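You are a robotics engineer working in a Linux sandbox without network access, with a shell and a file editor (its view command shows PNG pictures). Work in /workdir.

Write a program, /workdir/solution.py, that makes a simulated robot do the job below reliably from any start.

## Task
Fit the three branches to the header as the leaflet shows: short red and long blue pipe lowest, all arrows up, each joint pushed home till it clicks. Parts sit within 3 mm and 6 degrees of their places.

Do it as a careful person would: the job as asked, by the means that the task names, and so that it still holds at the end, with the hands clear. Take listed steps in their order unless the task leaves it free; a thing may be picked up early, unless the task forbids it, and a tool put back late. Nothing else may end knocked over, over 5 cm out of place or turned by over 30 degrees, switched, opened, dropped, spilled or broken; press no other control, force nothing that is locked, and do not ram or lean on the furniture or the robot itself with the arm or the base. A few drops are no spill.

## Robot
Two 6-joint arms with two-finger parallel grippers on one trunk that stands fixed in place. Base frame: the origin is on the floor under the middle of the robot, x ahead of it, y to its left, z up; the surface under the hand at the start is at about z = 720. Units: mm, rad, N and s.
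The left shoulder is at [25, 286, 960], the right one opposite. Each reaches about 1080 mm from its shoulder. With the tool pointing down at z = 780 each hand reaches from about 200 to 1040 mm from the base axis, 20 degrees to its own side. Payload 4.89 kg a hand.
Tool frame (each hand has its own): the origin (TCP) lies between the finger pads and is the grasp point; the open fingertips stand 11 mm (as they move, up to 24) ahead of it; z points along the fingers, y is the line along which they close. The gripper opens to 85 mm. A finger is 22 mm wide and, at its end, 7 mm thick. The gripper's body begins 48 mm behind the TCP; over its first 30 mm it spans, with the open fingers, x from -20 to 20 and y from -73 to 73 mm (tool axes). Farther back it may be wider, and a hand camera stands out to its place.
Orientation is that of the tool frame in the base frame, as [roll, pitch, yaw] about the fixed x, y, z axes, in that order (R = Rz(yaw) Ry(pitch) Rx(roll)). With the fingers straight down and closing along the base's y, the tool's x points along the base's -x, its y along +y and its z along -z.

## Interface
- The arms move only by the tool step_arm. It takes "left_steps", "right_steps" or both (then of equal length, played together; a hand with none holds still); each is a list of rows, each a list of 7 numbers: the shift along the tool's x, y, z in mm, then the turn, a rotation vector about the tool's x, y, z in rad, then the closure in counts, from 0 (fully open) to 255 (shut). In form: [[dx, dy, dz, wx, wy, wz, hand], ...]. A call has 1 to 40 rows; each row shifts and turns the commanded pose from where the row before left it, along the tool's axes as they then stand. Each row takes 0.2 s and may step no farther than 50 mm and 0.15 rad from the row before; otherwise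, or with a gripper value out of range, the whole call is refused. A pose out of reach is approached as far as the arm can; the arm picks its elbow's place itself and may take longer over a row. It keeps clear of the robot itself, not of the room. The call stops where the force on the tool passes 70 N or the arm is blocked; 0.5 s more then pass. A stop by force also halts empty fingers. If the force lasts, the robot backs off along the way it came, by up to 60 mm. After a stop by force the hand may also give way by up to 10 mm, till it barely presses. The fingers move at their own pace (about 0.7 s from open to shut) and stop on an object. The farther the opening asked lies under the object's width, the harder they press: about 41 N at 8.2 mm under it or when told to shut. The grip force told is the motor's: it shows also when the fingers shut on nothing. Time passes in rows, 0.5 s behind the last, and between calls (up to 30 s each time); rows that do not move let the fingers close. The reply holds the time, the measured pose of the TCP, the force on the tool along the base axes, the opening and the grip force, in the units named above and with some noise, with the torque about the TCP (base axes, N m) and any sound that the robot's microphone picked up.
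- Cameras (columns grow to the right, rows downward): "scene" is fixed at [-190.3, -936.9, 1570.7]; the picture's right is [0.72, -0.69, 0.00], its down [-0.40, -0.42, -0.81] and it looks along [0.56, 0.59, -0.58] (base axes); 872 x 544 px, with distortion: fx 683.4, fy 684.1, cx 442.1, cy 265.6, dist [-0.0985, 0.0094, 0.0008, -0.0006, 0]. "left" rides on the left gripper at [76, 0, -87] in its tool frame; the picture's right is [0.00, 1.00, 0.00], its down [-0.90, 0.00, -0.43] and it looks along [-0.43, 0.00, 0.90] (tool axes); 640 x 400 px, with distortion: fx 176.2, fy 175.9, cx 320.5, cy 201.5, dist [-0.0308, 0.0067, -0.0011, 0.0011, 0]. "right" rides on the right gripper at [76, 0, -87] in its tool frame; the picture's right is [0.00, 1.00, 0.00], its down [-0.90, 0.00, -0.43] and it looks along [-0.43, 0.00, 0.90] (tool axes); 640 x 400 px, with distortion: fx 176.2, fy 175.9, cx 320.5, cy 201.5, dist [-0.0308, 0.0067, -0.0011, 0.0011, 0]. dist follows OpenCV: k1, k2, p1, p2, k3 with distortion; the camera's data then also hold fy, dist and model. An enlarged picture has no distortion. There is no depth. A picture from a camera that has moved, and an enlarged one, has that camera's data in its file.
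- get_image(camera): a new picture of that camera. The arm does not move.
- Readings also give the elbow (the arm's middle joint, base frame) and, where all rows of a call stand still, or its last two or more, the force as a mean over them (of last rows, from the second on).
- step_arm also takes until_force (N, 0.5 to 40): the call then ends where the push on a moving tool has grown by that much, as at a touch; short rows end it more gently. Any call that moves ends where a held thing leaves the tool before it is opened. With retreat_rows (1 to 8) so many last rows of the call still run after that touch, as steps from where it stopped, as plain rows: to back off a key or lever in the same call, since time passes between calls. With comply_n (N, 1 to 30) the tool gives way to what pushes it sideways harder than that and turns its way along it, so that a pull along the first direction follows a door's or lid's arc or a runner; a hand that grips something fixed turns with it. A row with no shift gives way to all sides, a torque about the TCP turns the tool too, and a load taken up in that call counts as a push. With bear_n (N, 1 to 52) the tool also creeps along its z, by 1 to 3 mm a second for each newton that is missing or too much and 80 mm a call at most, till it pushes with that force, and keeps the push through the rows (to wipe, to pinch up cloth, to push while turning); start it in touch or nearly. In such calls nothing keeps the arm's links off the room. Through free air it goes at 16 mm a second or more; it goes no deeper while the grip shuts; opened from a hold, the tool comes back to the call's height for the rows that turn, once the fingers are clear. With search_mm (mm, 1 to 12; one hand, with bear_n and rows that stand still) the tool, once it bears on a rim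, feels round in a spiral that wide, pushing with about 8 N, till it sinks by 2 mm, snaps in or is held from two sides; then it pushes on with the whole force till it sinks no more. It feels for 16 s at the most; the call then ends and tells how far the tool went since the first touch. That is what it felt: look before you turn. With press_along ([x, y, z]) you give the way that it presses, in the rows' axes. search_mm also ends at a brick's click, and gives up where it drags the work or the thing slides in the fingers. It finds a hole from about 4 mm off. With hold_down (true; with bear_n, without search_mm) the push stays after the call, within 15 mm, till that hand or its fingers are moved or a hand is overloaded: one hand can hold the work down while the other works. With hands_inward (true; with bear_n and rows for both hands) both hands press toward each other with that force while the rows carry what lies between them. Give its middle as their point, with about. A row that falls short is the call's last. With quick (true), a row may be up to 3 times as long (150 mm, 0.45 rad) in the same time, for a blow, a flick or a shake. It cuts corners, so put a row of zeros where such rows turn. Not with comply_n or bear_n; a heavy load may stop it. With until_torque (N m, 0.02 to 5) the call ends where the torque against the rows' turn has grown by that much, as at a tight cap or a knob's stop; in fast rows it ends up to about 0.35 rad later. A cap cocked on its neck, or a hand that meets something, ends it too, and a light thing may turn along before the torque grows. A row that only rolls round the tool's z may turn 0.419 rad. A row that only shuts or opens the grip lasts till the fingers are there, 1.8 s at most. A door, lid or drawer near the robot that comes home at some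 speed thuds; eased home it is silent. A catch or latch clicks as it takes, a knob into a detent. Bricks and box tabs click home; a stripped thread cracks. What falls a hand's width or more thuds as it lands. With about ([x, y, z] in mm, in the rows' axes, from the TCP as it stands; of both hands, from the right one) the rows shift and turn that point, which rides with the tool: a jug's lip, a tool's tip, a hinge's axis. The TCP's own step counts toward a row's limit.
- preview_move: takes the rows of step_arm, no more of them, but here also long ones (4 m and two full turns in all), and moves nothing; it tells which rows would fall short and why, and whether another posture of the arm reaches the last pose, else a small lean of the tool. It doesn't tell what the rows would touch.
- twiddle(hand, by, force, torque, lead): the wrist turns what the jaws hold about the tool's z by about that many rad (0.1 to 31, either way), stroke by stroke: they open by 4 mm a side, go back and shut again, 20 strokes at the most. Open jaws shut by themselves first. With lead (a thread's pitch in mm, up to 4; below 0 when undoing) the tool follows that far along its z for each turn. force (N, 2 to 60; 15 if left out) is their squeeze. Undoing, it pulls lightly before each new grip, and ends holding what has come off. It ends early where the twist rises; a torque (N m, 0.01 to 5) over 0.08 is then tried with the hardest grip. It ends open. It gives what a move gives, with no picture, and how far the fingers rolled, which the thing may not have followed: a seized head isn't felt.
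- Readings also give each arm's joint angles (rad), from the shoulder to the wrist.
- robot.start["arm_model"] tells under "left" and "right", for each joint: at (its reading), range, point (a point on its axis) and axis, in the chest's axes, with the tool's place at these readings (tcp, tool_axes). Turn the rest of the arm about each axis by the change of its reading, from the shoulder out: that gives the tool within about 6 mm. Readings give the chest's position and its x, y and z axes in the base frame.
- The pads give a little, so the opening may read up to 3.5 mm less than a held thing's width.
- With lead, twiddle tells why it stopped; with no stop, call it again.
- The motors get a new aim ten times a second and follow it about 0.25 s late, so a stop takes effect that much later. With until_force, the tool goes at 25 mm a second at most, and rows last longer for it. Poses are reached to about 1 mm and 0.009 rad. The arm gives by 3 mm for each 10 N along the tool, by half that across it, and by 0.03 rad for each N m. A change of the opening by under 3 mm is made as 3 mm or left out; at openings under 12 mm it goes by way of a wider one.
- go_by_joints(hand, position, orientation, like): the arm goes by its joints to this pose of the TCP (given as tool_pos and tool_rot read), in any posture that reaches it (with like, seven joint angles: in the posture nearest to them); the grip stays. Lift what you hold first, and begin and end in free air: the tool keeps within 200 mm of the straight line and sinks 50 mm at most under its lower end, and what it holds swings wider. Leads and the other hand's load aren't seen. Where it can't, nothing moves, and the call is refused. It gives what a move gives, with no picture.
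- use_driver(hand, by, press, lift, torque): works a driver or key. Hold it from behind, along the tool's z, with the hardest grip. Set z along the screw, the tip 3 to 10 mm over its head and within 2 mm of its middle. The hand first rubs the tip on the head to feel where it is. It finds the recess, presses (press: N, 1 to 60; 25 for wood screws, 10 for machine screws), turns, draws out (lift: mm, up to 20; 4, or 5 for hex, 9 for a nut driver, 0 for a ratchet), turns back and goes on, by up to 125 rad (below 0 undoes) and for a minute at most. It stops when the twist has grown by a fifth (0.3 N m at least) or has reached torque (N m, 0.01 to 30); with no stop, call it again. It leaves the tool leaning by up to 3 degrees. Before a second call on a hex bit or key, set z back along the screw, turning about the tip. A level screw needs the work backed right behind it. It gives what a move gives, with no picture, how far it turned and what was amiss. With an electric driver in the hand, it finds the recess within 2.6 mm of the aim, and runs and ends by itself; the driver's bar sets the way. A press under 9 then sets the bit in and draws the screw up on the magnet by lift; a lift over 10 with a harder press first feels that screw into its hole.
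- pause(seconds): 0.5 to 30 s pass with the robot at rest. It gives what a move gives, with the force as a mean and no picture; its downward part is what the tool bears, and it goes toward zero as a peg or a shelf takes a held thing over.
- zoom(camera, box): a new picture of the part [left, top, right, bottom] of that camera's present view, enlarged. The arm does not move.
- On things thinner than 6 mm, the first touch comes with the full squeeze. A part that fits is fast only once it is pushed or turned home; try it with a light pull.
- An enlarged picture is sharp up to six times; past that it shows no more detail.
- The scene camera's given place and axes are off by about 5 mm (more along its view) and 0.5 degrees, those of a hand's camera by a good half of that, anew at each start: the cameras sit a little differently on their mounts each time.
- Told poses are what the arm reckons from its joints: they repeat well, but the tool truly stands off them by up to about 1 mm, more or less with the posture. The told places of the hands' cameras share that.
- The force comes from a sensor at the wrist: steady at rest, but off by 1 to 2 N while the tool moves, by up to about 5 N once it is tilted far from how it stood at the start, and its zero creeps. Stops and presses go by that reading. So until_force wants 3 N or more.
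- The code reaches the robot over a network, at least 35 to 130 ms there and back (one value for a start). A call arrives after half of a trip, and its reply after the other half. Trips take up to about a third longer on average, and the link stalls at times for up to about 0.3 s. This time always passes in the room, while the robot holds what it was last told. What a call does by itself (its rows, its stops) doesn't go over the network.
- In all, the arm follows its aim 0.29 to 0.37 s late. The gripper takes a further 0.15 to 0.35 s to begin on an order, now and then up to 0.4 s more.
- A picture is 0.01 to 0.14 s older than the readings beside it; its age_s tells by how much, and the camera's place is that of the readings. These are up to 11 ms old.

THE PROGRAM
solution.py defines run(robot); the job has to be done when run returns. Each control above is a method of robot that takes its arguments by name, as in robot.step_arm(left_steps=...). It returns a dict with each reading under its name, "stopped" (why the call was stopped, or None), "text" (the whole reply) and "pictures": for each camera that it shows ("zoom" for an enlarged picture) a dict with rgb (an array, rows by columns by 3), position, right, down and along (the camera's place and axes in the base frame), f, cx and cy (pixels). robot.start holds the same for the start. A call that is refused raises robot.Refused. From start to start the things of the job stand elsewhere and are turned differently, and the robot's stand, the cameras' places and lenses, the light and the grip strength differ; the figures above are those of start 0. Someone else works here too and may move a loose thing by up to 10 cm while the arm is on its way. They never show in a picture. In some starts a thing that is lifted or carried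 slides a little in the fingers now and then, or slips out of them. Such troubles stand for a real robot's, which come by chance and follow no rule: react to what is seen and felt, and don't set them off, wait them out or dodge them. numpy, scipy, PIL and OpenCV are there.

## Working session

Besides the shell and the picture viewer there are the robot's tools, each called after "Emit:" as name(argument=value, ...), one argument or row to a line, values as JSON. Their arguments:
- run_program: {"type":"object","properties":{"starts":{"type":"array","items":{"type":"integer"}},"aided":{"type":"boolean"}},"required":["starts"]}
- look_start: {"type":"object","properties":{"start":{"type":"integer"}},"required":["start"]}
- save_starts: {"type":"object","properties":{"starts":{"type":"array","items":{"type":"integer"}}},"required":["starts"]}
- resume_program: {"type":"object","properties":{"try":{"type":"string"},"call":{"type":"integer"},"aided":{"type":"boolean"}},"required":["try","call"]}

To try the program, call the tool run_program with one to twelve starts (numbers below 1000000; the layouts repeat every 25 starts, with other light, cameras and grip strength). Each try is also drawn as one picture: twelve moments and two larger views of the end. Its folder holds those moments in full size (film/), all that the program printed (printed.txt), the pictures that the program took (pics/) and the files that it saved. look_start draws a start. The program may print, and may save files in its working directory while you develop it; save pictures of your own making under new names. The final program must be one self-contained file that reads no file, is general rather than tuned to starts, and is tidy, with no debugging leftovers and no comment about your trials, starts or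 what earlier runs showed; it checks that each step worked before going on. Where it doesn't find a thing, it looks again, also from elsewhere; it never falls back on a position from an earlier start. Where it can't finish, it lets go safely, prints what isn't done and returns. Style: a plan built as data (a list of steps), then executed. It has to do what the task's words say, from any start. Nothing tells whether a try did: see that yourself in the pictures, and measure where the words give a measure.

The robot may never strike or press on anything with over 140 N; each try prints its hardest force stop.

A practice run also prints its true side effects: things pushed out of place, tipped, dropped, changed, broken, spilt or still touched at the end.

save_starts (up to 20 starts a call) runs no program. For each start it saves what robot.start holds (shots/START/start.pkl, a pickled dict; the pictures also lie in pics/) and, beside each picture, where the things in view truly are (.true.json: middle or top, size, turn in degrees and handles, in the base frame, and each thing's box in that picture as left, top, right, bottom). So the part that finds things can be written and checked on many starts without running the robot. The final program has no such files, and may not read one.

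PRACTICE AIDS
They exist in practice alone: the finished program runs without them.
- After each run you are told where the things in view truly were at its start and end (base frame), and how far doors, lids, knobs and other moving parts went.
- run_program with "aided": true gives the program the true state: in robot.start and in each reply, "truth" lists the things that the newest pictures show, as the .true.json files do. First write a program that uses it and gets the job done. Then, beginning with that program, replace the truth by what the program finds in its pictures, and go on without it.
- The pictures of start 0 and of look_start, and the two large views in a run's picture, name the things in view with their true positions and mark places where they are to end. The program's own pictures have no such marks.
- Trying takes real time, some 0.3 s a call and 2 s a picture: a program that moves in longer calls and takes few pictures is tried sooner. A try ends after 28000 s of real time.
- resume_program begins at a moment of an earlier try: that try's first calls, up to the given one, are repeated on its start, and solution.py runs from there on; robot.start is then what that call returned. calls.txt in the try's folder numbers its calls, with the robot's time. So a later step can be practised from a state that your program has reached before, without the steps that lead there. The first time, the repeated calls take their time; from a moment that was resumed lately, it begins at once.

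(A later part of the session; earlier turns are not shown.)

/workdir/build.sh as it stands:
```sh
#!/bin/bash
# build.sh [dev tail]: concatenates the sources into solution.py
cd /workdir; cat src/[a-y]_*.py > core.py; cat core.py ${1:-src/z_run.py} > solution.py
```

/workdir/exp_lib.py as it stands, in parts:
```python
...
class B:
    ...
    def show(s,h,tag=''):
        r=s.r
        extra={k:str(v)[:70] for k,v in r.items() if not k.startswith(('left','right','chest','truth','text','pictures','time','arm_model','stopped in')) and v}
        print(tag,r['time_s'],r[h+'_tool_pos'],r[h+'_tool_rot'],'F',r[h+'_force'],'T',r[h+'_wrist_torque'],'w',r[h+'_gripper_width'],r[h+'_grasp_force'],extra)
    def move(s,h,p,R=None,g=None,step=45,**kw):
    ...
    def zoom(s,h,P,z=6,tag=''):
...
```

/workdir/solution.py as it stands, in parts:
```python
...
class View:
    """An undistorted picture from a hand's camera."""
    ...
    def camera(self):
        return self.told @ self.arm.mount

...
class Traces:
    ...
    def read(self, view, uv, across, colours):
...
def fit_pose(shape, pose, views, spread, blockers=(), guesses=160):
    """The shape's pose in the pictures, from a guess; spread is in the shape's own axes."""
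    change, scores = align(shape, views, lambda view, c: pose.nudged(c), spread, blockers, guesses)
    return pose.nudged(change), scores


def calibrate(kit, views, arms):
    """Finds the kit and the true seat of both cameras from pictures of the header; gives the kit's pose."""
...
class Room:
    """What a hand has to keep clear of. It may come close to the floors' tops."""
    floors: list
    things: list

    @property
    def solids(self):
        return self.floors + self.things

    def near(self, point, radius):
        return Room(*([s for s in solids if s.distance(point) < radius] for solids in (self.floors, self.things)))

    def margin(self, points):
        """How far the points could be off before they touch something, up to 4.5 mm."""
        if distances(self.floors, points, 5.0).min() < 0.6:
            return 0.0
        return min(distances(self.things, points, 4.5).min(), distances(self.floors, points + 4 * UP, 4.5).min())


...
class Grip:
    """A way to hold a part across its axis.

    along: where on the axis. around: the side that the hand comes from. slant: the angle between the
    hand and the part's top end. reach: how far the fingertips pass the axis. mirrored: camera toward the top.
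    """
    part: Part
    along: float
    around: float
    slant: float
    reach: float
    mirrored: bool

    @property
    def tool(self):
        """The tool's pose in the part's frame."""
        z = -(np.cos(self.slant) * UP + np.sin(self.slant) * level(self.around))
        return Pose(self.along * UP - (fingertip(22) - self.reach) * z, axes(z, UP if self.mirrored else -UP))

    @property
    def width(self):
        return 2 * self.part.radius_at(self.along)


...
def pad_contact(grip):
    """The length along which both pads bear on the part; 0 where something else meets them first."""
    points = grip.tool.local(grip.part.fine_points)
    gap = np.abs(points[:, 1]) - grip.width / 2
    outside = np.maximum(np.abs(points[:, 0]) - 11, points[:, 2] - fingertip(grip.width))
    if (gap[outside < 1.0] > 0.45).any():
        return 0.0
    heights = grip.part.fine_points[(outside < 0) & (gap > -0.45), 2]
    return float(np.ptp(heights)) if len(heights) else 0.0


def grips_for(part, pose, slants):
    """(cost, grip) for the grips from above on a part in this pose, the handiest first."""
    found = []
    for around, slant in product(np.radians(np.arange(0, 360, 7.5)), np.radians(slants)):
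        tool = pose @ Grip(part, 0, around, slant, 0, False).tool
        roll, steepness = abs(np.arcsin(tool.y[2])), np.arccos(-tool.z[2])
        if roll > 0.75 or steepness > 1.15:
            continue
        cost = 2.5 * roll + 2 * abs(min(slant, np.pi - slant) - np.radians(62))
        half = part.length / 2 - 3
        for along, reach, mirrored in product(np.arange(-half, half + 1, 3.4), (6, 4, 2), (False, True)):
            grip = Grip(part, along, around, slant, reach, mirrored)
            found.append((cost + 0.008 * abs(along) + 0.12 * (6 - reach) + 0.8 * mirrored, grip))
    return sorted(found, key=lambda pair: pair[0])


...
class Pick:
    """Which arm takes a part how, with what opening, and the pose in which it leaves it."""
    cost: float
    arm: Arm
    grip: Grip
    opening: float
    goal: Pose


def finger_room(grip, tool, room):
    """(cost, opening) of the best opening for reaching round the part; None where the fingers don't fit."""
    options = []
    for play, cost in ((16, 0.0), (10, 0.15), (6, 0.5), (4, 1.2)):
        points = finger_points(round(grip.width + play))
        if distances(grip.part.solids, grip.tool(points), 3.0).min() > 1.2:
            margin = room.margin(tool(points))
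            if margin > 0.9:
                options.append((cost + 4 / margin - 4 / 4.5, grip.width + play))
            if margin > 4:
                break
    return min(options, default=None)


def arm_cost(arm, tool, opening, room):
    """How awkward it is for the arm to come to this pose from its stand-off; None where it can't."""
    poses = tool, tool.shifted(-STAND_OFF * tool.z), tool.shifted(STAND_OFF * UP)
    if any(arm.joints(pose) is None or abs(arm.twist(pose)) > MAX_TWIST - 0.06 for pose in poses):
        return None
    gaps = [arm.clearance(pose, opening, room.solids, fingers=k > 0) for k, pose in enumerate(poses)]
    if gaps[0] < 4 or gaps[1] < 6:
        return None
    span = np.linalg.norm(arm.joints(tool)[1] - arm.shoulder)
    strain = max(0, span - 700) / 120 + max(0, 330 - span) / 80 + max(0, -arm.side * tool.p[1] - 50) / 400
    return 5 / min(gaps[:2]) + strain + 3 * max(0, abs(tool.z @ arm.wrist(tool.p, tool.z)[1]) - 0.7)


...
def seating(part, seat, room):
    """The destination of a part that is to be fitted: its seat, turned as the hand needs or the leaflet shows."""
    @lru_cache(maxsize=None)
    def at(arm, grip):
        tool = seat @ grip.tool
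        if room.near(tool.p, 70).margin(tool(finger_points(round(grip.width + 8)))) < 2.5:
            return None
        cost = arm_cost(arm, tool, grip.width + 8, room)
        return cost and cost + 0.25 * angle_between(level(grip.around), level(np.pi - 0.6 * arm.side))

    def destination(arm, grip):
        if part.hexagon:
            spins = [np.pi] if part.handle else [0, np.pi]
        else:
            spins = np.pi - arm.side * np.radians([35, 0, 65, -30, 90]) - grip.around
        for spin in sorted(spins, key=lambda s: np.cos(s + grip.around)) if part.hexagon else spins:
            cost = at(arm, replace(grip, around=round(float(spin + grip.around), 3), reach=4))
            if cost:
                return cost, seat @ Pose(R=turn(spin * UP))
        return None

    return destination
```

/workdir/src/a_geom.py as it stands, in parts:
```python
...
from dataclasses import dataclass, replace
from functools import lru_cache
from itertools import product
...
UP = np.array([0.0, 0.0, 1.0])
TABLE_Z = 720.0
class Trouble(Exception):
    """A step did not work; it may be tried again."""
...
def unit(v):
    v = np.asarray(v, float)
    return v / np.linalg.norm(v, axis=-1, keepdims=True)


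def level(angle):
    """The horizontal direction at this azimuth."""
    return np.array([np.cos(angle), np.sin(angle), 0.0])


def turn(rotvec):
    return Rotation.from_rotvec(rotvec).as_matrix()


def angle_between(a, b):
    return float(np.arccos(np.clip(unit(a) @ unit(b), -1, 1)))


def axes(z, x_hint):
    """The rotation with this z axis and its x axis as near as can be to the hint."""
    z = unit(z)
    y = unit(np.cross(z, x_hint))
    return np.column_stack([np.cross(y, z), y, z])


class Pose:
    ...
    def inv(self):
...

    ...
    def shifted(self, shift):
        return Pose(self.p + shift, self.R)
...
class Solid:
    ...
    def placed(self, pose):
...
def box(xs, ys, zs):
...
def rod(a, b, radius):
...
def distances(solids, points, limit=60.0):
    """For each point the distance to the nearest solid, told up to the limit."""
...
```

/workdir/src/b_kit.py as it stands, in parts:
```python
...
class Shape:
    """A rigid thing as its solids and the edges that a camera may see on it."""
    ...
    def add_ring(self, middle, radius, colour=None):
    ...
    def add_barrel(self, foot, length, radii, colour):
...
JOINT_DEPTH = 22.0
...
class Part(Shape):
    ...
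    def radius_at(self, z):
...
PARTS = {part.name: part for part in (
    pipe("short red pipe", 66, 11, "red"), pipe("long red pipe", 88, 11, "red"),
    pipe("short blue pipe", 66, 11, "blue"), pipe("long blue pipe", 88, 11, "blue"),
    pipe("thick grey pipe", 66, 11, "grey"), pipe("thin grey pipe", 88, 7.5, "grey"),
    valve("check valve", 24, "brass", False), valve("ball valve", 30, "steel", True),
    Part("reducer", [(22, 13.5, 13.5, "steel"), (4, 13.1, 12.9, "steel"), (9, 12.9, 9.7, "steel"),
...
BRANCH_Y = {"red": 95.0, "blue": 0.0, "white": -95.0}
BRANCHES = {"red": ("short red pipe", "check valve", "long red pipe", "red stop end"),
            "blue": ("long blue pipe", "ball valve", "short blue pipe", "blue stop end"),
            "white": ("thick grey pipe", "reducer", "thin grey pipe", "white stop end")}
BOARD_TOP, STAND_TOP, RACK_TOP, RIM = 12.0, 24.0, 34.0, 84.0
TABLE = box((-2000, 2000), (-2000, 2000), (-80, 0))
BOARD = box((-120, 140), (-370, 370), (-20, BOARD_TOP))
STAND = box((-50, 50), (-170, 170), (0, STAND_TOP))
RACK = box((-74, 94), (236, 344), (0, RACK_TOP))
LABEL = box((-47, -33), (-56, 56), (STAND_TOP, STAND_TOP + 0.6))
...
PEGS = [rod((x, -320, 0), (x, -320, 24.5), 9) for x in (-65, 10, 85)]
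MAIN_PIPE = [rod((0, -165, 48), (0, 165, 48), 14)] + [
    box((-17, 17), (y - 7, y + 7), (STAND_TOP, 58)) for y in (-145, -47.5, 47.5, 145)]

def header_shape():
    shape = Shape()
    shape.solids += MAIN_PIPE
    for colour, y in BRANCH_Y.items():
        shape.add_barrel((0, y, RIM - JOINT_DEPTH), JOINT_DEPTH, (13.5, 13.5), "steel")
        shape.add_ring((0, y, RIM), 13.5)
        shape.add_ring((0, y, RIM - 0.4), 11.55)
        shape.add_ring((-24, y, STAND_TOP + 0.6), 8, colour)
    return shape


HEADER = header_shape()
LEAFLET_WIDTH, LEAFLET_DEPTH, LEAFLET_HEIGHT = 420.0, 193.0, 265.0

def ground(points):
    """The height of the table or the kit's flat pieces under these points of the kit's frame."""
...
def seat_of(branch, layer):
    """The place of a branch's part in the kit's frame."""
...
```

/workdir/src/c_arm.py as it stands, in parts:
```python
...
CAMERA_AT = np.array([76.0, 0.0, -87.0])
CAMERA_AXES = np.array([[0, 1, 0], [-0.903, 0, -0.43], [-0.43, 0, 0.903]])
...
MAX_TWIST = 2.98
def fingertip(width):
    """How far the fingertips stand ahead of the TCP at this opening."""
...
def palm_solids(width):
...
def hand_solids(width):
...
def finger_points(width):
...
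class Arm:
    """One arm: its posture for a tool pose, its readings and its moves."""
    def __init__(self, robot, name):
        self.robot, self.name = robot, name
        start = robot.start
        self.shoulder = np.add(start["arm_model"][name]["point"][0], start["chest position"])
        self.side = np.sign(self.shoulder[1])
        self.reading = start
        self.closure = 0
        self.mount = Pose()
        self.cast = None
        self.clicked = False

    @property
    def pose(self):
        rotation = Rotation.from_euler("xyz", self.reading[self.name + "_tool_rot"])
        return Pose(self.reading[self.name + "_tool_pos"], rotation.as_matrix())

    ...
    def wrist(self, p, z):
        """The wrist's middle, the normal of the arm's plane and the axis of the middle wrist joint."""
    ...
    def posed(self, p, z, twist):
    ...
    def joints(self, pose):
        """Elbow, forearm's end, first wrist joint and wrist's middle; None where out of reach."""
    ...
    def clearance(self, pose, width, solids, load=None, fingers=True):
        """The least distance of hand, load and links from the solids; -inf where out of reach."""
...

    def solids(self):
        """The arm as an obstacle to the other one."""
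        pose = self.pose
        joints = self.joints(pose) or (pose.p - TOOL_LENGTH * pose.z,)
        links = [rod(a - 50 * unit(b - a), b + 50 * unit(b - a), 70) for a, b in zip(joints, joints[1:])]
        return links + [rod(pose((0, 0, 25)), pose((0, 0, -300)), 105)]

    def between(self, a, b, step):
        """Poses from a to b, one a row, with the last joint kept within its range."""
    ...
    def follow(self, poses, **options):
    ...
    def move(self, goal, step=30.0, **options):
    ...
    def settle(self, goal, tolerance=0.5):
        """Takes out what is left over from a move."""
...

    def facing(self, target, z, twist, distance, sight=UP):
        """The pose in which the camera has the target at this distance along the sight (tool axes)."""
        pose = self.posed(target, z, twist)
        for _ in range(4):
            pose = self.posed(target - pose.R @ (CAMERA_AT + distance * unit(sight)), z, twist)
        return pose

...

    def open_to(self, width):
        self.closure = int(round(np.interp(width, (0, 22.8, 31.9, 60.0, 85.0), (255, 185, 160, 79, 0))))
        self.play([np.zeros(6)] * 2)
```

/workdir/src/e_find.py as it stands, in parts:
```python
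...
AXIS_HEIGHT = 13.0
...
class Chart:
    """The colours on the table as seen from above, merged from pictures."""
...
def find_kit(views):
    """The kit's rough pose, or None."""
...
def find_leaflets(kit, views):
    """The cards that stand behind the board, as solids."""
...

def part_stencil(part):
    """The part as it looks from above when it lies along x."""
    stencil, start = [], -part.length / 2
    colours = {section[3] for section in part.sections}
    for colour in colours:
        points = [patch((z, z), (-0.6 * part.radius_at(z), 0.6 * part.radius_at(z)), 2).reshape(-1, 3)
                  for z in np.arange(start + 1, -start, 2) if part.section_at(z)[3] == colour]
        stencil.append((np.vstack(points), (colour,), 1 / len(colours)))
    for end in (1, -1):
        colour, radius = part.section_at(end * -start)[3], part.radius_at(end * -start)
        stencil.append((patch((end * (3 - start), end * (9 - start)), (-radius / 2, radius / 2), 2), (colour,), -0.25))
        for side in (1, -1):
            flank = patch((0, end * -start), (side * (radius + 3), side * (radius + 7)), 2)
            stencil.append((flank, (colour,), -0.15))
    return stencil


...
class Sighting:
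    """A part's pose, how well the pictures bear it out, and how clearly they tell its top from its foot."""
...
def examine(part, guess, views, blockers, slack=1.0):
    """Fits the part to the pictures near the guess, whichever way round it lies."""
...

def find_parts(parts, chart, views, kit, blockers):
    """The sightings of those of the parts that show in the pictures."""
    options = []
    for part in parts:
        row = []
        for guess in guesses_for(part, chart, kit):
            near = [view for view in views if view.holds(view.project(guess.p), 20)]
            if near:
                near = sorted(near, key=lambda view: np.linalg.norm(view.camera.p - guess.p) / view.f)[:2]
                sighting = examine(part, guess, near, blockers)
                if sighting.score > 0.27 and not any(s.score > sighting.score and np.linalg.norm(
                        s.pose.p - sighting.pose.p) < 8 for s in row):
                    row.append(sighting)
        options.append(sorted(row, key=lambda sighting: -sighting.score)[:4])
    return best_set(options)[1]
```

View /workdir/v/a.png

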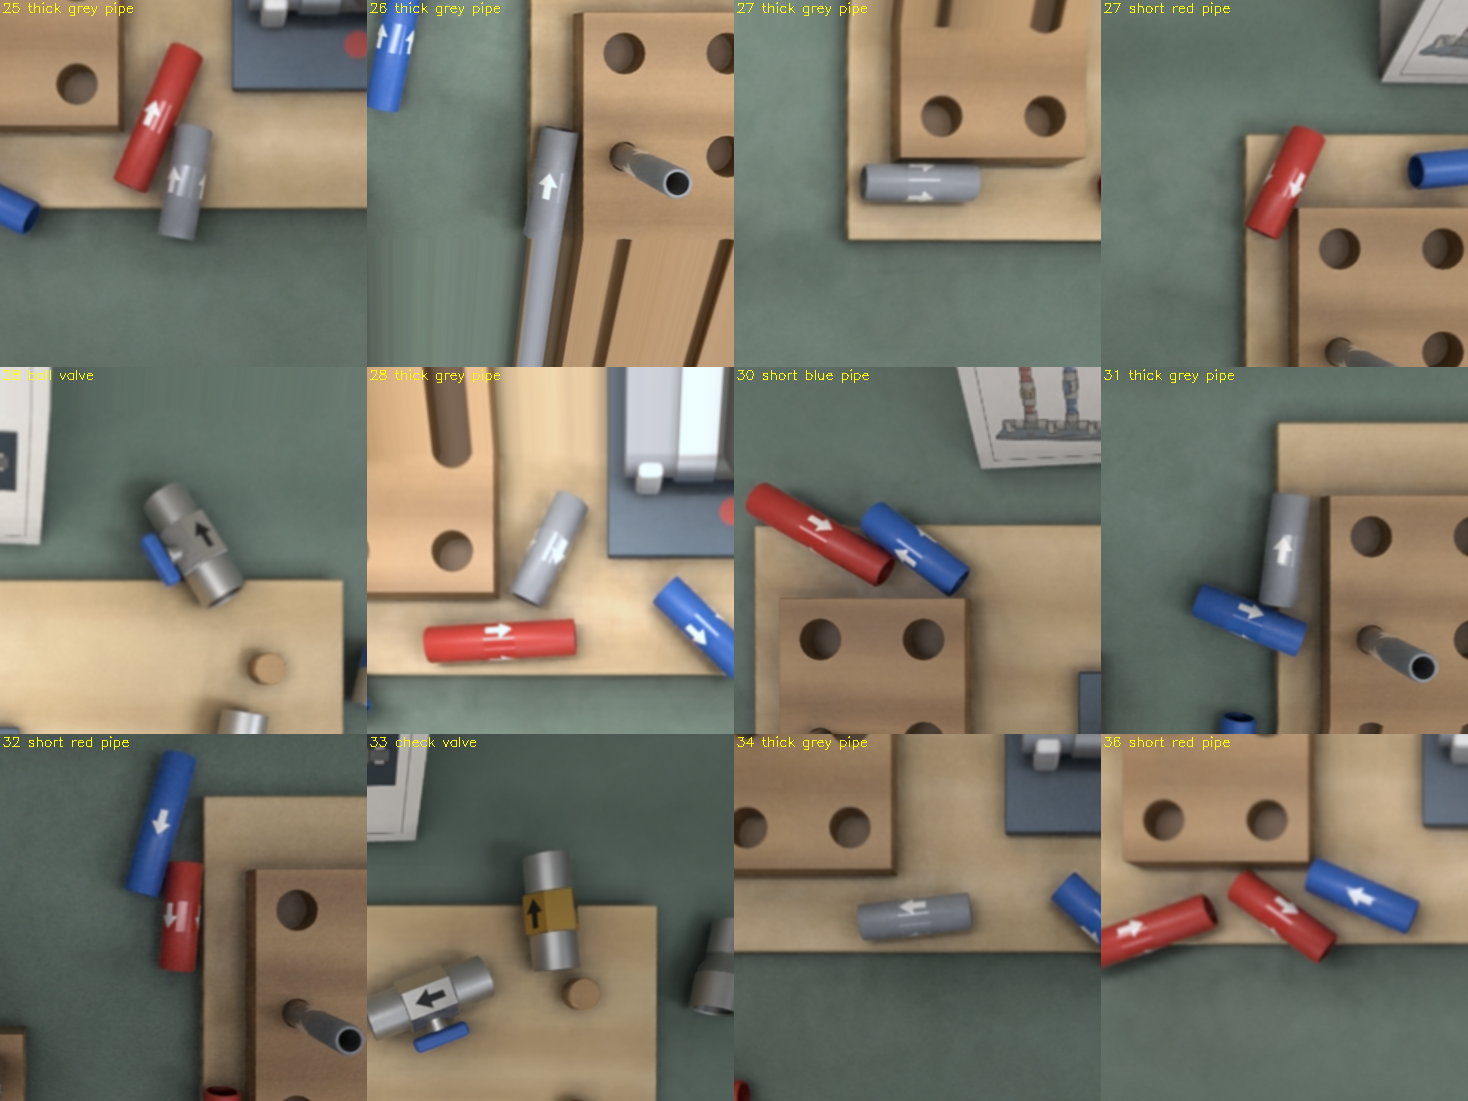

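```bash
cd /workdir; cat > src/f_grip.py <<'E'

# ---------------------------------------------------------------- choosing a grip

STAND_OFF = 60.0
FITTING_SLANTS = (48, 55, 62, 69, 75)
MOVING_SLANTS = (45, 60, 75, 90, 105, 120, 135)


@dataclass
class Room:
    """What a hand has to keep clear of. It may come close to the floors' tops."""
    floors: list
    things: list

    @property
    def solids(self):
        return self.floors + self.things

    def near(self, point, radius):
        return Room(*([s for s in solids if s.distance(point) < radius] for solids in (self.floors, self.things)))

    def margin(self, points):
        """How far the points could be off before they touch something, up to 4.5 mm."""
        if distances(self.floors, points, 5.0).min() < 0.6:
            return 0.0
        return min(distances(self.things, points, 4.5).min(), distances(self.floors, points + 4 * UP, 4.5).min())


@dataclass(frozen=True)
class Grip:
    """A way to hold a part across its axis.

    along: where on the axis. around: the side that the hand comes from. slant: the angle between the
    hand and the part's top end. reach: how far the fingertips pass the axis. mirrored: camera toward the top.
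    """
    part: Part
    along: float
    around: float
    slant: float
    reach: float
    mirrored: bool

    @cached_property
    def width(self):
        return 2 * self.part.radius_at(self.along)

    @cached_property
    def tool(self):
        """The tool's pose in the part's frame."""
        z = -(np.cos(self.slant) * UP + np.sin(self.slant) * level(self.around))
        p = self.along * UP - (fingertip(self.width) - self.reach) * z
        return Pose(p, axes(z, UP if self.mirrored else -UP))

    def contact(self):
        return pad_contact(replace(self, mirrored=False, around=self.around * self.part.hexagon))


class EndGrip(Grip):
    """A way to hold a part by its two ends; along is then a shift to the side."""

    @cached_property
    def width(self):
        return self.part.length

    @cached_property
    def tool(self):
        z, side = -level(self.around), level(self.around + np.pi / 2)
        p = self.along * side - (fingertip(self.width) - self.reach) * z
        return Pose(p, axes(z, side if self.mirrored else -side))

    def contact(self):
        return 16.0


@lru_cache(maxsize=None)
def pad_contact(grip):
    """The length along which both pads bear on the part; 0 where something else meets them first."""
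    points = grip.tool.local(grip.part.fine_points)
    gap = np.abs(points[:, 1]) - grip.width / 2
    outside = np.maximum(np.abs(points[:, 0]) - 11, points[:, 2] - fingertip(grip.width))
    if (gap[outside < 1.0] > 0.45).any():
        return 0.0
    heights = grip.part.fine_points[(outside < 0) & (gap > -0.45), 2]
    return float(np.ptp(heights)) if len(heights) else 0.0


def grips_for(part, pose, fitting):
    """(cost, grip) for the grips from above on a part in this pose, the handiest first."""
    found, half = [], part.length / 2 - 3
    places = np.linspace(-half, half, int(half / 2.2) + 1)
    manners = list(product((6, 4, 2), (False, True)))
    slants = np.radians(FITTING_SLANTS if fitting else MOVING_SLANTS)
    for around, slant in product(np.radians(np.arange(0, 360, 7.5)), slants):
        tool = pose @ Grip(part, 0, around, slant, 0, False).tool
        roll, steepness = abs(np.arcsin(tool.y[2])), np.arccos(-tool.z[2])
        if roll > 0.7 or steepness > 1.15:
            continue
        cost = 2.5 * roll + (2 * abs(slant - np.radians(62)) if fitting else 0.6 * steepness)
        found += [(cost + 0.008 * abs(along) + 0.12 * (6 - reach) + 0.8 * (mirrored and fitting),
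                   Grip(part, along, around, slant, reach, mirrored))
                  for along, (reach, mirrored) in product(places, manners)]
        if np.isclose(slant, np.pi / 2) and part.length < 77 and abs(pose.z[2]) < 0.5:
            found += [(cost + 0.4 + 0.08 * abs(shift) + 0.2 * (6 - reach),
                       EndGrip(part, shift, around, slant, reach + 1, mirrored))
                      for shift, (reach, mirrored) in product((0, 3, -3, 6, -6), manners)]
    return sorted(found, key=lambda pair: pair[0])


@dataclass
class Pick:
    """Which arm takes a part how, with what opening, and the pose in which it leaves it."""
    cost: float
    arm: Arm
    grip: Grip
    opening: float
    goal: Pose


def finger_room(grip, tool, room):
    """(cost, opening) of the best opening for reaching round the part; None where the fingers don't fit."""
    if room.margin(tool(finger_points(round(grip.width)))) < 0.9:
        return None
    options = []
    for play, cost in ((16, 0.0), (10, 0.15), (6, 0.5), (4, 1.2)):
        opening = min(85, round(grip.width + play))
        points = finger_points(opening)
        if distances(grip.part.solids, grip.tool(points), 3.0).min() > 1.2:
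            margin = room.margin(tool(points))
            if margin > 0.9:
                options.append((cost + 4 / margin - 4 / 4.5, opening))
            if margin > 4:
                break
    return min(options, default=None)


def arm_cost(arm, tool, opening, room):
    """How awkward it is for the arm to come to this pose from its stand-off; None where it can't."""
    poses = tool, tool.shifted(-STAND_OFF * tool.z), tool.shifted(STAND_OFF * UP)
    if any(arm.joints(pose) is None or abs(arm.twist(pose)) > MAX_TWIST - 0.06 for pose in poses):
        return None
    solids = room.solids + arm.other.parked
    gap = min(arm.clearance(pose, opening, solids, fingers=k == 1) for k, pose in enumerate(poses))
    if gap < 4:
        return None
    span = np.linalg.norm(arm.joints(tool)[1] - arm.shoulder)
    strain = max(0, span - 700) / 120 + max(0, 330 - span) / 80 + max(0, -arm.side * tool.p[1] - 50) / 400
    return 5 / gap + strain + 3 * max(0, abs(tool.z @ arm.wrist(tool.p, tool.z)[1]) - 0.7)


def best_pick(sighting, fitting, arms, room, destination, limit, shunned=()):
    """The best way, cheaper than the limit, to take the part to its destination; or None.

    destination(arm, grip) gives (cost, the part's pose there), or None.
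    """
    best, close = None, room.near(sighting.pose.p, 110)
    for cost, grip in grips_for(sighting.part, sighting.pose, fitting):
        if cost > limit - 0.25:
            break
        contact = grip.contact()
        tool = sighting.pose @ grip.tool
        fingers = contact > 11 and finger_room(grip, tool, close)
        if not fingers:
            continue
        cost += fingers[0] + 0.07 * max(0, 22 - contact)
        for arm in arms:
            own = cost + sum(0.5 * (tried.arm is arm) + 1.0 * (tried.grip == grip) for tried in shunned)
            leaving = own < limit - 0.25 and destination(arm, grip)
            coming = leaving and own + leaving[0] < limit and arm_cost(arm, tool, fingers[1], room)
            if coming and own + coming + leaving[0] < limit:
                limit = own + coming + leaving[0]
                best = Pick(limit, arm, grip, fingers[1], leaving[1])
    return best


def seating(part, seat, room):
    """The destination of a part that is to be fitted: its seat, turned as the hand needs or the leaflet shows."""
    @lru_cache(maxsize=None)
    def cost_at(arm, grip):
        tool = seat @ grip.tool
        if room.near(tool.p, 70).margin(tool(finger_points(round(grip.width + 8)))) < 2.5:
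            return None
        cost = arm_cost(arm, tool, grip.width + 8, room)
        return cost and cost + 0.25 * angle_between(level(grip.around), level(np.pi - 0.6 * arm.side))

    def destination(arm, grip):
        if part.hexagon:
            spins = [np.pi] if part.handle else sorted([0, np.pi], key=lambda s: np.cos(s + grip.around))
        else:
            spins = np.pi - arm.side * np.radians([35, 0, 65, -30, 90]) - grip.around
        for spin in spins:
            cost = cost_at(arm, replace(grip, around=round(float(spin + grip.around), 3), reach=4))
            if cost:
                return cost, seat @ Pose(R=turn(spin * UP))
        return None

    return destination


def laying(part, spots, room):
    """The destination of a part that is to be laid on one of the free spots, handy for a new grip."""
    lean = np.arctan2(part.radius_at(-part.length) - part.radius_at(part.length), part.length - 22)

    @lru_cache(maxsize=None)
    def destination(arm, grip):
        tops = (np.pi / 2, -np.pi / 2, np.pi / 6, -np.pi / 6) if part.handle else \
            np.arange(np.pi / 6, 2 * np.pi, np.pi / 3) if part.hexagon else (grip.around,)
        top = max(tops, key=lambda angle: np.cos(angle - grip.around))
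        nearest = sorted(spots, key=lambda spot: np.linalg.norm(spot - arm.shoulder - (450, 0, 0)))
        for spot, heading, drop in product(nearest[:3], np.radians([90, 45, -90, -45]) * arm.side, (0, 3, 6)):
            R = axes(np.cos(lean) * level(heading) - np.sin(lean) * UP, UP) @ turn(-top * UP)
            pose = Pose(spot + UP * (drop - (part.points @ R.T)[:, 2].min()), R)
            tool = pose @ grip.tool
            if room.near(spot, 110).margin(tool(finger_points(round(grip.width + 6)))) > 2:
                cost = arm_cost(arm, tool, grip.width + 6, room)
                if cost:
                    return cost + 0.1 * drop, pose
        return None

    return destination
E
python3 - <<'E'
s=open('src/a_geom.py').read()
s=s.replace("from functools import lru_cache","from functools import cached_property, lru_cache")
open('src/a_geom.py','w').write(s)
s=open('src/c_arm.py').read()
s=s.replace("""        self.clicked = False

""","""        self.clicked = False
        self.other = None
        self.rest = self.posed((400, 560 * self.side, 1030), -UP, 0.0)
        self.parked = self.solids(self.rest)

""",1)
s=s.replace('''    def solids(self):
        """The arm as an obstacle to the other one."""
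        pose = self.pose
''','''    def solids(self, pose):
        """The arm as an obstacle to the other one."""
''')
s=s.replace("""        return links + [rod(pose((0, 0, 25)), pose((0, 0, -300)), 105)]""","""        hand = [rod((0, 0, 30), (0, 0, -50), 60), rod((0, 0, -40), (0, 0, -130), 105), rod((0, 0, -130), (0, 0, -300), 65)]
        return links + [solid.placed(pose) for solid in hand]""")
a=s.index("    def facing("); b=s.index("    def open_to(")
s=s[:a]+'''    def with_camera_at(self, eye, z, twist):
        pose = self.posed(eye, z, twist)
        for _ in range(4):
            pose = self.posed(eye - pose.R @ CAMERA_AT, z, twist)
        return pose

    def pixels(self, pose, points):
        """Where the points show in the whole picture when the tool is in this pose."""
        rays = (pose.local(points) - CAMERA_AT) @ CAMERA_AXES.T
        spots = rays[:, :2] / np.maximum(rays[:, 2:], 1.0)
        square = np.minimum((spots ** 2).sum(1, keepdims=True), 4.0)
        k1, k2 = self.lens["dist"][:2]
        return spots * (1 + k1 * square + k2 * square ** 2) * self.lens["f"] + (self.lens["cx"], self.lens["cy"])

    def sees(self, pose, points):
        """Whether the points would show in the picture, clear of the own fingers."""
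        pixels = self.pixels(pose, points)
        if (pixels < 12).any() or (pixels > self.picture_size - 12).any():
            return False
        rays = CAMERA_AT + unit(pose.local(points) - CAMERA_AT)[:, None] * np.arange(30, 150, 6)[:, None]
        return distances(hand_solids(self.width)[:10], rays, 9.0).min() > 4

    def look(self, points=None, zoom=5.0):
        """A picture that is enlarged as far as it still holds the points; the whole view without them."""
        whole = self.picture_size
        pixels = np.array([0 * whole, whole]) if points is None else self.pixels(self.pose, np.array(points))
        size = whole * np.clip(((np.ptp(pixels, axis=0) + 14) / whole).max(), 1 / zoom, 1)
        corner = np.clip((pixels.min(0) + pixels.max(0) - size) / 2, 0, whole - size)
        reply = self.robot.zoom(camera=self.name, box=[int(v) for v in np.r_[corner, corner + size]])
        return View(reply["pictures"]["zoom"], self)

'''+s[b:]
s=s.replace("""        self.reading = start
""","""        self.lens = start["pictures"][name]
        self.picture_size = np.array(self.lens["rgb"].shape[1::-1])
        self.reading = start
""",1)
open('src/c_arm.py','w').write(s)
s=open('src/e_find.py').read()
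s=s.replace('''def part_stencil(part):''','''class Clutter:
    """Whatever stands on the table and is not known, taken as blocks of one height; also the free spots."""
    HEIGHT = 75.0

    def __init__(self, chart):
        self.chart = chart
        heights = ground(chart.cells)
        low, high = (f(heights, 9) for f in (ndimage.minimum_filter, ndimage.maximum_filter))
        plain = chart.layer("mat") * (low == 0) + chart.layer("wood", "dark wood") * (high > 0) > 0.5
        strange = ndimage.binary_opening(chart.seen & ~plain & (high <= BOARD_TOP), np.ones((6, 6)))
        self.gaps = ndimage.distance_transform_edt(~strange) * chart.step
        flat = chart.seen & ~strange & (low == high) & (high <= BOARD_TOP)
        roomy = ndimage.distance_transform_edt(np.pad(flat, 1))[1:-1, 1:-1] * chart.step > 44
        roomy &= self.gaps > 70
        self.spots = chart.frame(np.dstack([chart.cells[..., :2], heights])[::8, ::8][roomy[::8, ::8]])

    def distance(self, points):
        local = self.chart.frame.local(points)
        index = (local[..., :2] - self.chart.cells[0, 0, :2]) / self.chart.step
        cell = np.clip(index, 0, np.subtract(self.gaps.shape, 1))
        gap = self.gaps[cell[..., 0].astype(int), cell[..., 1].astype(int)]
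        gap = gap + np.linalg.norm(index - cell, axis=-1) * self.chart.step
        return np.hypot(gap, np.maximum(local[..., 2] - self.HEIGHT, 0))


def part_stencil(part):''')
open('src/e_find.py','w').write(s)
E
cat > src/g_bench.py <<'E'

# ---------------------------------------------------------------- moving about and looking

# Looks at the header for the cameras' seats: tool's lean and its heading, wrist twist, distance.
CALIBRATION_LOOKS = ((0.0, 0.0, 0.5, 210), (0.0, 0.0, 2.0, 290), (0.0, 0.0, -1.1, 290),
                     (0.65, 0.0, 0.4, 230), (0.78, -1.2, -0.7, 260), (0.78, -0.7, 2.6, 260))
# Places of the camera over each half of the kit: for the usual survey, and for one from elsewhere.
SURVEYS = (((-165, 140), (-165, 400), (90, 400), (90, 140)),
           ((-290, 60), (-260, 330), (-120, 540), (150, 520), (190, 290), (0, 260), (120, 30), (-60, 60)))


def bearing(azimuth, elevation):
    return np.cos(elevation) * level(azimuth) + np.sin(elevation) * UP


def corners(middle, half):
    return np.add(middle, np.array(list(product((-1, 1), repeat=3))) * half)


class Bench:
    """What is known about the table, and the moves and looks that go by it."""

    def __init__(self, robot):
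        self.arms = left, right = [Arm(robot, "left"), Arm(robot, "right")]
        left.other, right.other = right, left
        self.kit = None
        self.floors = [TABLE.placed(Pose((TABLE_Z + LEAFLET_HEIGHT) * UP))]
        self.fixtures, self.clutter = [], []
        self.loose, self.fitted = {}, {}
        self.mistaken = []

    def room(self, without=None):
        parts = [s for s in (*self.loose.values(), *self.fitted.values()) if s.part is not without]
        return Room(self.floors, self.fixtures + self.clutter + [solid for s in parts for solid in s.solids()])

    def blockers(self, part):
        """The solids that may hide the part."""
        return self.floors[3:] + [s for s in self.room(part).things if isinstance(s, Solid)]

    def route(self, arm, goal, load):
        """Poses that lead to the goal clear of everything; None if there are none."""
        start = arm.pose
        solids = self.room().solids + arm.other.solids(arm.other.pose)
        ends = [(end.p, arm.clearance(end, arm.width, solids, load)) for end in (start, goal)]

        def clear(pose):
            need = min(16.0, *(gap - 1 + 0.1 * np.linalg.norm(pose.p - p) for p, gap in ends if np.isfinite(gap)))
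            return arm.clearance(pose, arm.width, solids, load) >= need

        def lifted(pose, height, back):
            return Pose((max(min(pose.p[0], 400), pose.p[0] - back), pose.p[1], max(pose.p[2], height)), pose.R)

        if not np.isfinite(ends[1][1]):
            return None
        top = max(start.p[2], goal.p[2])
        ways = [[]]
        for height, back in product((top, top + 50, top + 110, 1100, 1170), (0, 130)):
            way = [lifted(start, height, 0), lifted(start, height, back), lifted(goal, height, back), lifted(goal, height, 0)]
            upright = arm.posed((way[1].p + way[2].p) / 2, -UP, (arm.twist(start) + arm.twist(goal)) / 2)
            ways += [way, way[:2] + [upright] + way[2:]]
        for way in ways:
            stops = [start] + way + [goal]
            poses = [pose for a, b in zip(stops, stops[1:]) for pose in arm.between(a, b, 32.0) + [b]]
            if all(clear(pose) for pose in poses[::-1]):
                return poses
        return None

    def travel(self, arm, goal, load=None):
        """Moves the tool through free air; load holds the points of what it carries, in the tool's frame."""
        poses = self.route(arm, goal, load)
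        if poses is None and arm.other.closure < 255:
            self.park(arm.other, stubborn=False)
            poses = self.route(arm, goal, load)
        if poses is None:
            raise Trouble(f"no free way for the {arm.name} hand")
        if not arm.follow(poses) or np.linalg.norm(arm.pose.p - goal.p) > 8:
            raise Trouble(f"the {arm.name} hand stopped on its way: {arm.reading['stopped']}")

    def park(self, arm, stubborn=True):
        if np.linalg.norm(arm.pose.p - arm.rest.p) > 10:
            poses = self.route(arm, arm.rest, None)
            if (poses is None or not arm.follow(poses)) and stubborn:
                raise Trouble(f"the {arm.name} hand did not get out of the way")

    def viewpoint(self, arm, points, bearings, distance, blockers=()):
        """A pose from which the camera sees the points along one of the bearings; None if there is none."""
        middle = np.mean(points, 0)
        solids = self.room().solids + arm.other.solids(arm.other.pose)
        twists = sorted(np.arange(-2.8, 2.9, 0.4), key=lambda twist: abs(twist - 0.7 * arm.twist(arm.pose)))
        for way in bearings:
            eye = middle + distance * way
            if distances(blockers, np.linspace(middle + 25 * way, eye, 30), 20.0).min() < 14:
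                continue
            leans = (0.0, 0.6, 1.0) if way[2] > 0.8 else (0.6, 1.0, 0.3)
            for lean, twist in product(leans, twists):
                pose = arm.with_camera_at(eye, (lean - 1) * UP - lean * way, twist)
                if arm.sees(pose, points) and arm.clearance(pose, arm.width, solids) > 24:
                    return pose
        return None

    def view(self, arm, points, bearings, distance, blockers=()):
        """A list with one picture of the points, or with none where the hand finds no place for it."""
        pose = self.viewpoint(arm, points, bearings, distance, blockers)
        if pose is None or self.route(arm, pose, None) is None:
            return []
        self.travel(arm, pose)
        return [arm.look(points)]

    def find_header(self):
        """Finds the kit, the leaflets and the true seats of the cameras."""
        for x, y in ((600, 260), (480, 200), (680, 340)):
            views = []
            for arm in sorted(self.arms, key=lambda a: a.side * a.pose.p[1]):
                self.travel(arm, arm.posed((x, y * arm.side, 1110), -UP, 0.2 * arm.side))
                views.append(arm.look())
            kit = find_kit(views)
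            if kit is not None and self.study_header(kit, views):
                return
        raise Trouble("the header is not in sight")

    def study_header(self, kit, overviews):
        self.furnish(kit, overviews)
        self.floors.append(box((-400, 400), (-700, 700), (0, 105)).placed(kit))
        outline, views = kit(corners((-10, 0, 55), (25, 110, 30))), []
        for arm in self.arms:
            self.park(arm.other)
            for lean, heading, twist, distance in CALIBRATION_LOOKS:
                z = -bearing(np.pi + heading * arm.side, np.pi / 2 - lean)
                sight = arm.posed(kit.p, z, twist * arm.side).R @ unit((-0.25 * (lean > 0), 0, 1))
                pose = arm.with_camera_at(kit((0, 0, 65)) - distance * sight, z, twist * arm.side)
                if arm.clearance(pose, arm.width, self.room().solids + arm.other.parked) > 15:
                    self.travel(arm, pose)
                    views.append(arm.look(outline))
        kit, scores = calibrate(kit, views, self.arms)
        note("calibration", kit.p, scores, *[np.r_[a.mount.p, Rotation.from_matrix(a.mount.R).as_rotvec()] for a in self.arms])
        if np.median(scores) < 0.45:
            for arm in self.arms:
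                arm.mount = Pose()
            return False
        self.furnish(kit, overviews)
        return True

    def furnish(self, kit, overviews):
        self.kit = kit
        self.floors = [solid.placed(kit) for solid in (TABLE, BOARD, STAND, RACK)]
        self.fixtures = find_leaflets(kit, overviews) + HEADER.placed(kit) + [peg.placed(kit) for peg in PEGS]

    def survey(self, eyes):
        """Looks over the table from these places and finds the parts that are not fitted yet."""
        views = []
        for arm in sorted(self.arms, key=lambda a: a.side * a.pose.p[1]):
            if self.route(arm, arm.rest, None) is None or abs(arm.other.pose.p[1]) < 400:
                self.park(arm.other)
            for x, y in eyes:
                spot = self.kit((x, y * arm.side, 20))
                pose = arm.with_camera_at(spot + 385 * UP, -UP, 0.0)
                pose = Pose(spot + 385 * UP - np.diag([-1, 1, -1]) @ CAMERA_AT, np.diag([-1, 1, -1]))
                if self.route(arm, pose, None) is not None:
                    self.travel(arm, pose)
                    views.append(arm.look(corners(spot + (20, 0, 0), (150, 150, 0))))
        self.loose, self.clutter = {}, []
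        known = self.blockers(None)[1:] + [LABEL.placed(self.kit)]

        def chart(blockers):
            return Chart(self.kit, (-400, 340), (-660, 660), 2, views, lambda c: ground(c) + AXIS_HEIGHT, blockers)

        wanted = [part for name, part in PARTS.items() if name not in self.fitted]
        for sighting in find_parts(wanted, chart(known), views, self.kit, known + self.floors[3:], self.mistaken):
            self.loose[sighting.part.name] = sighting
            note("  found", sighting.part.name, self.kit.local(sighting.pose.p), sighting.pose.z, sighting.score, sighting.sureness)
        self.clutter = [Clutter(chart(known + [s for sighting in self.loose.values() for s in sighting.solids()]))]

    def inspect(self, sighting):
        """Looks at a loose part from close by; gives a new sighting and the pictures, or None if it isn't there."""
        part, pose = sighting.part, sighting.pose
        arm = max(self.arms, key=lambda a: a.side * (pose.p[1] - self.kit.p[1] / 2))
        self.park(arm.other)
        points = pose(corners((0, 0, 0), (part.radius + 6, part.radius + 6, part.length / 2 + 8)))
        if abs(pose.z[2]) < 0.7:
            across = np.arctan2(pose.z[1], pose.z[0]) + np.pi / 2
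            looks = [[bearing(across + side + swing, height) for height in heights for swing in (0, 0.6, -0.6)]
                     for heights in ((1.2, 1.35, 1.5), (0.85, 1.0)) for side in (0, np.pi)]
        else:
            looks = [[bearing(np.pi + side + swing, height) for height in (0.7, 0.9, 1.1) for swing in (0, 0.4, -0.4)]
                     for side in (0.75, -0.75, 1.9, -1.9)]
        views, blockers = [], self.blockers(part)
        for bearings in looks:
            views += self.view(arm, points, bearings, 205, blockers) or self.view(arm, points, bearings, 290, blockers)
            if len(views) >= 2:
                sighting = examine(part, pose, views, blockers)
                note("  inspect", part.name, self.kit.local(sighting.pose.p), sighting.pose.z, sighting.score, sighting.sureness)
                if sighting.score > 0.45 and sighting.sureness > 0.15:
                    return sighting, views
                if sighting.score < 0.25:
                    break
        return None

    def locate(self, part):
        """Brings the part's pose up to date, looking further and further for it; gives the close pictures."""
        for eyes in (None, SURVEYS[0], SURVEYS[1], SURVEYS[0] + SURVEYS[1]):
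            if eyes:
                self.survey(eyes)
            if part.name in self.loose:
                found = self.inspect(self.loose[part.name])
                if found:
                    self.loose[part.name], views = found
                    self.refresh_neighbours(part, views)
                    self.mistaken = []
                    return views
                if eyes:
                    self.mistaken.append(self.loose[part.name])
        self.mistaken = []
        raise Trouble(f"the {part.name} is not in sight")

    def refresh_neighbours(self, part, views):
        """Corrects the poses of the parts next to this one, as far as the pictures show them."""
        own = self.loose[part.name]
        for other in self.loose.values():
            if other is not own and distances(other.solids(), own.pose(part.points)).min() < 30:
                pose, scores = fit_pose(other.part, other.pose, views, (2, 2, 2, 0.04, 0.04, 1e-4), self.blockers(other.part))
                if scores.min() > 0.45:
                    other.pose = pose
E
python3 - <<'E'
s=open('/workdir/src/e_find.py').read()
s=s.replace('''def find_parts(parts, chart, views, kit, blockers):
    """The sightings of those of the parts that show in the pictures."""''','''def find_parts(parts, chart, views, kit, blockers, mistaken):
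    """The sightings of those of the parts that show in the pictures, leaving out those known to be mistaken."""''')
s=s.replace("""                near = sorted(near, key=lambda view: np.linalg.norm(view.camera.p - guess.p) / view.f)[:2]
                sighting = examine(part, guess, near, blockers)
                if sighting.score > 0.27 and not any(s.score > sighting.score and np.linalg.norm(
                        s.pose.p - sighting.pose.p) < 8 for s in row):
                    row.append(sighting)
        options.append(sorted(row, key=lambda sighting: -sighting.score)[:4])
""","""                near.sort(key=lambda view: np.linalg.norm(view.camera.p - guess.p) / view.f)
                row.append(examine(part, guess, near[:3], blockers))
        row.sort(key=lambda sighting: -sighting.score)
        options.append([s for k, s in enumerate(row) if s.score > 0.27 and not any(
            o.part is part and np.linalg.norm(o.pose.p - s.pose.p) < 8 for o in row[:k] + mistaken)][:4])
""")
open('/workdir/src/e_find.py','w').write(s)
s=open('/workdir/src/g_bench.py').read()
s=s.replace("                pose = arm.with_camera_at(spot + 385 * UP, -UP, 0.0)\n","")
open('/workdir/src/g_bench.py','w').write(s)
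E
cat > src/h_work.py <<'E'

# ---------------------------------------------------------------- handling the parts

HOVER = 6.0
REGRIP_COST = 2.2


class Fitter(Bench):
    """Takes the parts and fits them."""

    def __init__(self, robot):
        super().__init__(robot)
        self.held = None
        self.tried = []

    def seat(self, part):
        branch = next(name for name, parts in BRANCHES.items() if part.name in parts)
        return self.kit @ seat_of(branch, BRANCHES[branch].index(part.name))

    def base_of(self, part):
        """The shape that the part is pushed onto, and its pose."""
        branch = next(name for name, parts in BRANCHES.items() if part.name in parts)
        layer = BRANCHES[branch].index(part.name)
        if layer == 0:
            return SOCKET, self.kit @ Pose((0, BRANCH_Y[branch], RIM))
        below = self.fitted[BRANCHES[branch][layer - 1]]
        return below.part, below.pose

    def plan_fitting(self, part, limit):
        room = self.room(part)
        return best_pick(self.loose[part.name], True, self.arms, room, seating(part, self.seat(part), room), limit, self.tried)

    def plan_moving(self, part, limit):
        room, here = self.room(part), self.loose[part.name].pose.p
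        spots = self.clutter[0].spots
        spots = spots[distances(room.things, spots + 12 * UP, 100.0) > 75]
        return best_pick(self.loose[part.name], False, self.arms, room, laying(part, list(spots), room), limit, self.tried)

    def take(self, pick):
        """Reaches for a loose part, makes sure that it is still there, grips and lifts it."""
        arm, grip, part = pick.arm, pick.grip, pick.grip.part
        sighting = self.loose[part.name]
        self.tried.append(pick)
        self.park(arm.other)
        arm.open_to(max(pick.opening, 60))
        tool = sighting.pose @ grip.tool
        self.travel(arm, tool.shifted(-STAND_OFF * tool.z))
        view = arm.look(sighting.pose(part.points))
        spread = (1.0, 1.0, 1.0, 0.015, 0.015, 0.01)
        pose, scores = fit_pose(part, sighting.pose, [view], spread, self.blockers(part))
        note("  last look", tool.local(pose.p) - tool.local(sighting.pose.p), scores)
        if scores[0] < 0.4 or np.linalg.norm(pose.p - sighting.pose.p) > 4:
            self.tried.pop()
            raise Trouble(f"the {part.name} has moved")
        tool = (pose @ grip.tool).shifted((sighting.pose.p - pose.p) * UP)
        arm.open_to(pick.opening)
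        near = tool.shifted(-24 * tool.z)
        if arm.move(near, 12.0, until_force=12):
            arm.settle(near)
            arm.move(tool, 4.0, until_force=6)
        note("  down", tool.local(arm.pose.p), arm.reading["stopped"], arm.force)
        if tool.local(arm.pose.p)[2] < -3.5:
            raise Trouble(f"the fingers met something next to the {part.name}")
        del self.loose[part.name]
        arm.shut()
        note("  shut", arm.width, grip.width, arm.force, arm.reading[arm.name + "_grasp_force"])
        self.held = Hold(arm, part, arm.pose.inv() @ pose)
        if not -3.5 < arm.width - grip.width < 2.5:
            self.held = None
            raise Trouble(f"the grip on the {part.name} is not sound")
        if not arm.move(arm.pose.shifted(STAND_OFF * UP), 10.0):
            raise Trouble(f"the {part.name} did not come up")
        self.check_hold()

    def check_hold(self):
        """Measures how the part sits in the fingers."""
        hold = self.held
        view = hold.arm.look(hold.pose(1.2 * hold.part.points))
        for slack in (1.0, 4.0):
            spread = np.array([1.2, 1.2, 2.0, 0.03, 0.03, 0.04 if hold.part.hexagon else 1e-4]) * slack
            pose, scores = fit_pose(hold.part, hold.pose, [view], spread)
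            note("  in hand", hold.arm.pose.local(pose.p) - hold.offset.p, np.degrees(angle_between(pose.z, hold.pose.z)), scores)
            if scores[0] > 0.5:
                hold.pose = pose
                return
        if scores[0] < 0.3:
            raise Trouble(f"the {hold.part.name} does not show in the fingers")
        hold.pose = pose

    def carry(self, goal):
        """Brings the held part to this pose."""
        hold = self.held
        self.travel(hold.arm, hold.tool_for(goal), hold.offset(hold.part.points))

    def let_go(self):
        """Opens the fingers and draws the hand back."""
        arm, self.held = self.held.arm, None
        arm.open_to(min(85, arm.width + 12))
        arm.move(arm.pose.shifted(-STAND_OFF * arm.pose.z), 15.0, until_force=15)

    def lay_down(self, goal):
        hold = self.held
        self.carry(goal.shifted(35 * UP))
        self.check_hold()
        hold.arm.move(hold.tool_for(goal.shifted(-1.0 * UP)), 4.0, until_force=4)
        note("  laid", hold.pose.p - goal.p, hold.arm.reading["stopped"])
        self.loose[hold.part.name] = Sighting(hold.part, goal, 1.0, 1.0)
        self.let_go()

    def watch(self, points, avoid):
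        """Brings the free arm to where it sees the points from another side than the azimuth to avoid."""
        arm = self.held.arm.other
        sides = sorted((1, -1), key=lambda s: -level(avoid + s * 1.4) @ (-1, 0.8 * arm.side, 0))
        blockers = self.blockers(None) + [s.placed(self.held.arm.pose) for s in palm_solids(22)]
        for distance, side in product((250, 320, 400), sides):
            bearings = [bearing(avoid + side * apart, height) for height in (0.45, 0.7) for apart in (1.3, 1.0, 1.7, 0.8, 2.1)]
            pose = self.viewpoint(arm, points, bearings, distance, blockers)
            if pose is not None and self.route(arm, pose, None) is not None:
                self.travel(arm, pose)
                return [arm]
        return []

    def line_up(self, goal, watchers):
        """Brings the held part upright and right over its joint, by pictures of both; gives the seat as seen."""
        hold = self.held
        base, base_pose = self.base_of(hold.part)
        lift = (JOINT_DEPTH + HOVER) * UP
        for _ in range(4):
            points = np.vstack([hold.pose(hold.part.points), corners(goal.p - UP * (hold.part.length / 2), (15, 15, 8))])
            views = [arm.look(points) for arm in [hold.arm] + watchers]
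            others = self.blockers(base) + [s.placed(hold.arm.pose) for s in hand_solids(hold.arm.width)[:10]]
            spread = (1.5, 1.5, 1.5, 0.02, 0.02, 0.03 if hold.part.hexagon else 1e-4)
            pose, scores = fit_pose(hold.part, hold.pose, views, spread, others)
            others = [s for s in others if base is not SOCKET or s.distance(base_pose.p - 5 * UP) > 0] + hold.part.placed(pose)
            seen, base_scores = fit_pose(base, base_pose, views, (1.5, 1.5, 1, 0.002, 0.002, 1e-4), others)
            if scores.mean() < 0.35:
                self.check_hold()
                continue
            hold.pose = pose
            seat = goal.shifted((seen.p - base_pose.p) * (base_scores.mean() > 0.35))
            seat = seat if hold.part.hexagon else Pose(seat.p, axes(UP, pose.x))
            off = (pose.p - pose.z * hold.part.length / 2) - (seat.p - UP * hold.part.length / 2 + lift)
            skew = Rotation.from_matrix(seat.R.T @ pose.R).magnitude()
            note("  line up", off, np.degrees(skew), scores, "base", seen.p - base_pose.p, base_scores)
            hold.arm.settle(hold.tool_for(seat.shifted(lift)), 0.25)
            if np.linalg.norm(off[:2]) < 1.0 and skew < 0.025:
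                return seat
        raise Trouble(f"the {hold.part.name} does not come into line")

    def push_in(self, seat):
        """Lowers the held part into its joint and pushes till it clicks; gives how far it still stands proud."""
        hold, arm = self.held, self.held.arm
        arm.clicked = False

        def proud():
            return hold.pose.p[2] - seat.p[2]

        def lower(depth, force):
            done = arm.move(arm.pose.shifted(-depth * UP), 3.0, until_force=force)
            note("  lower", depth, force, hold.pose.p - seat.p, arm.force, arm.reading["stopped"], arm.clicked)
            arm.expect_hold()
            return done

        if not lower(proud() - 8, 8) and proud() > JOINT_DEPTH - 4:
            return proud()
        for force in (24, 36):
            if not arm.clicked:
                lower(proud() + 14, force)
        return proud()

    def fit_held(self, goal):
        hold = self.held
        part, arm = hold.part, hold.arm
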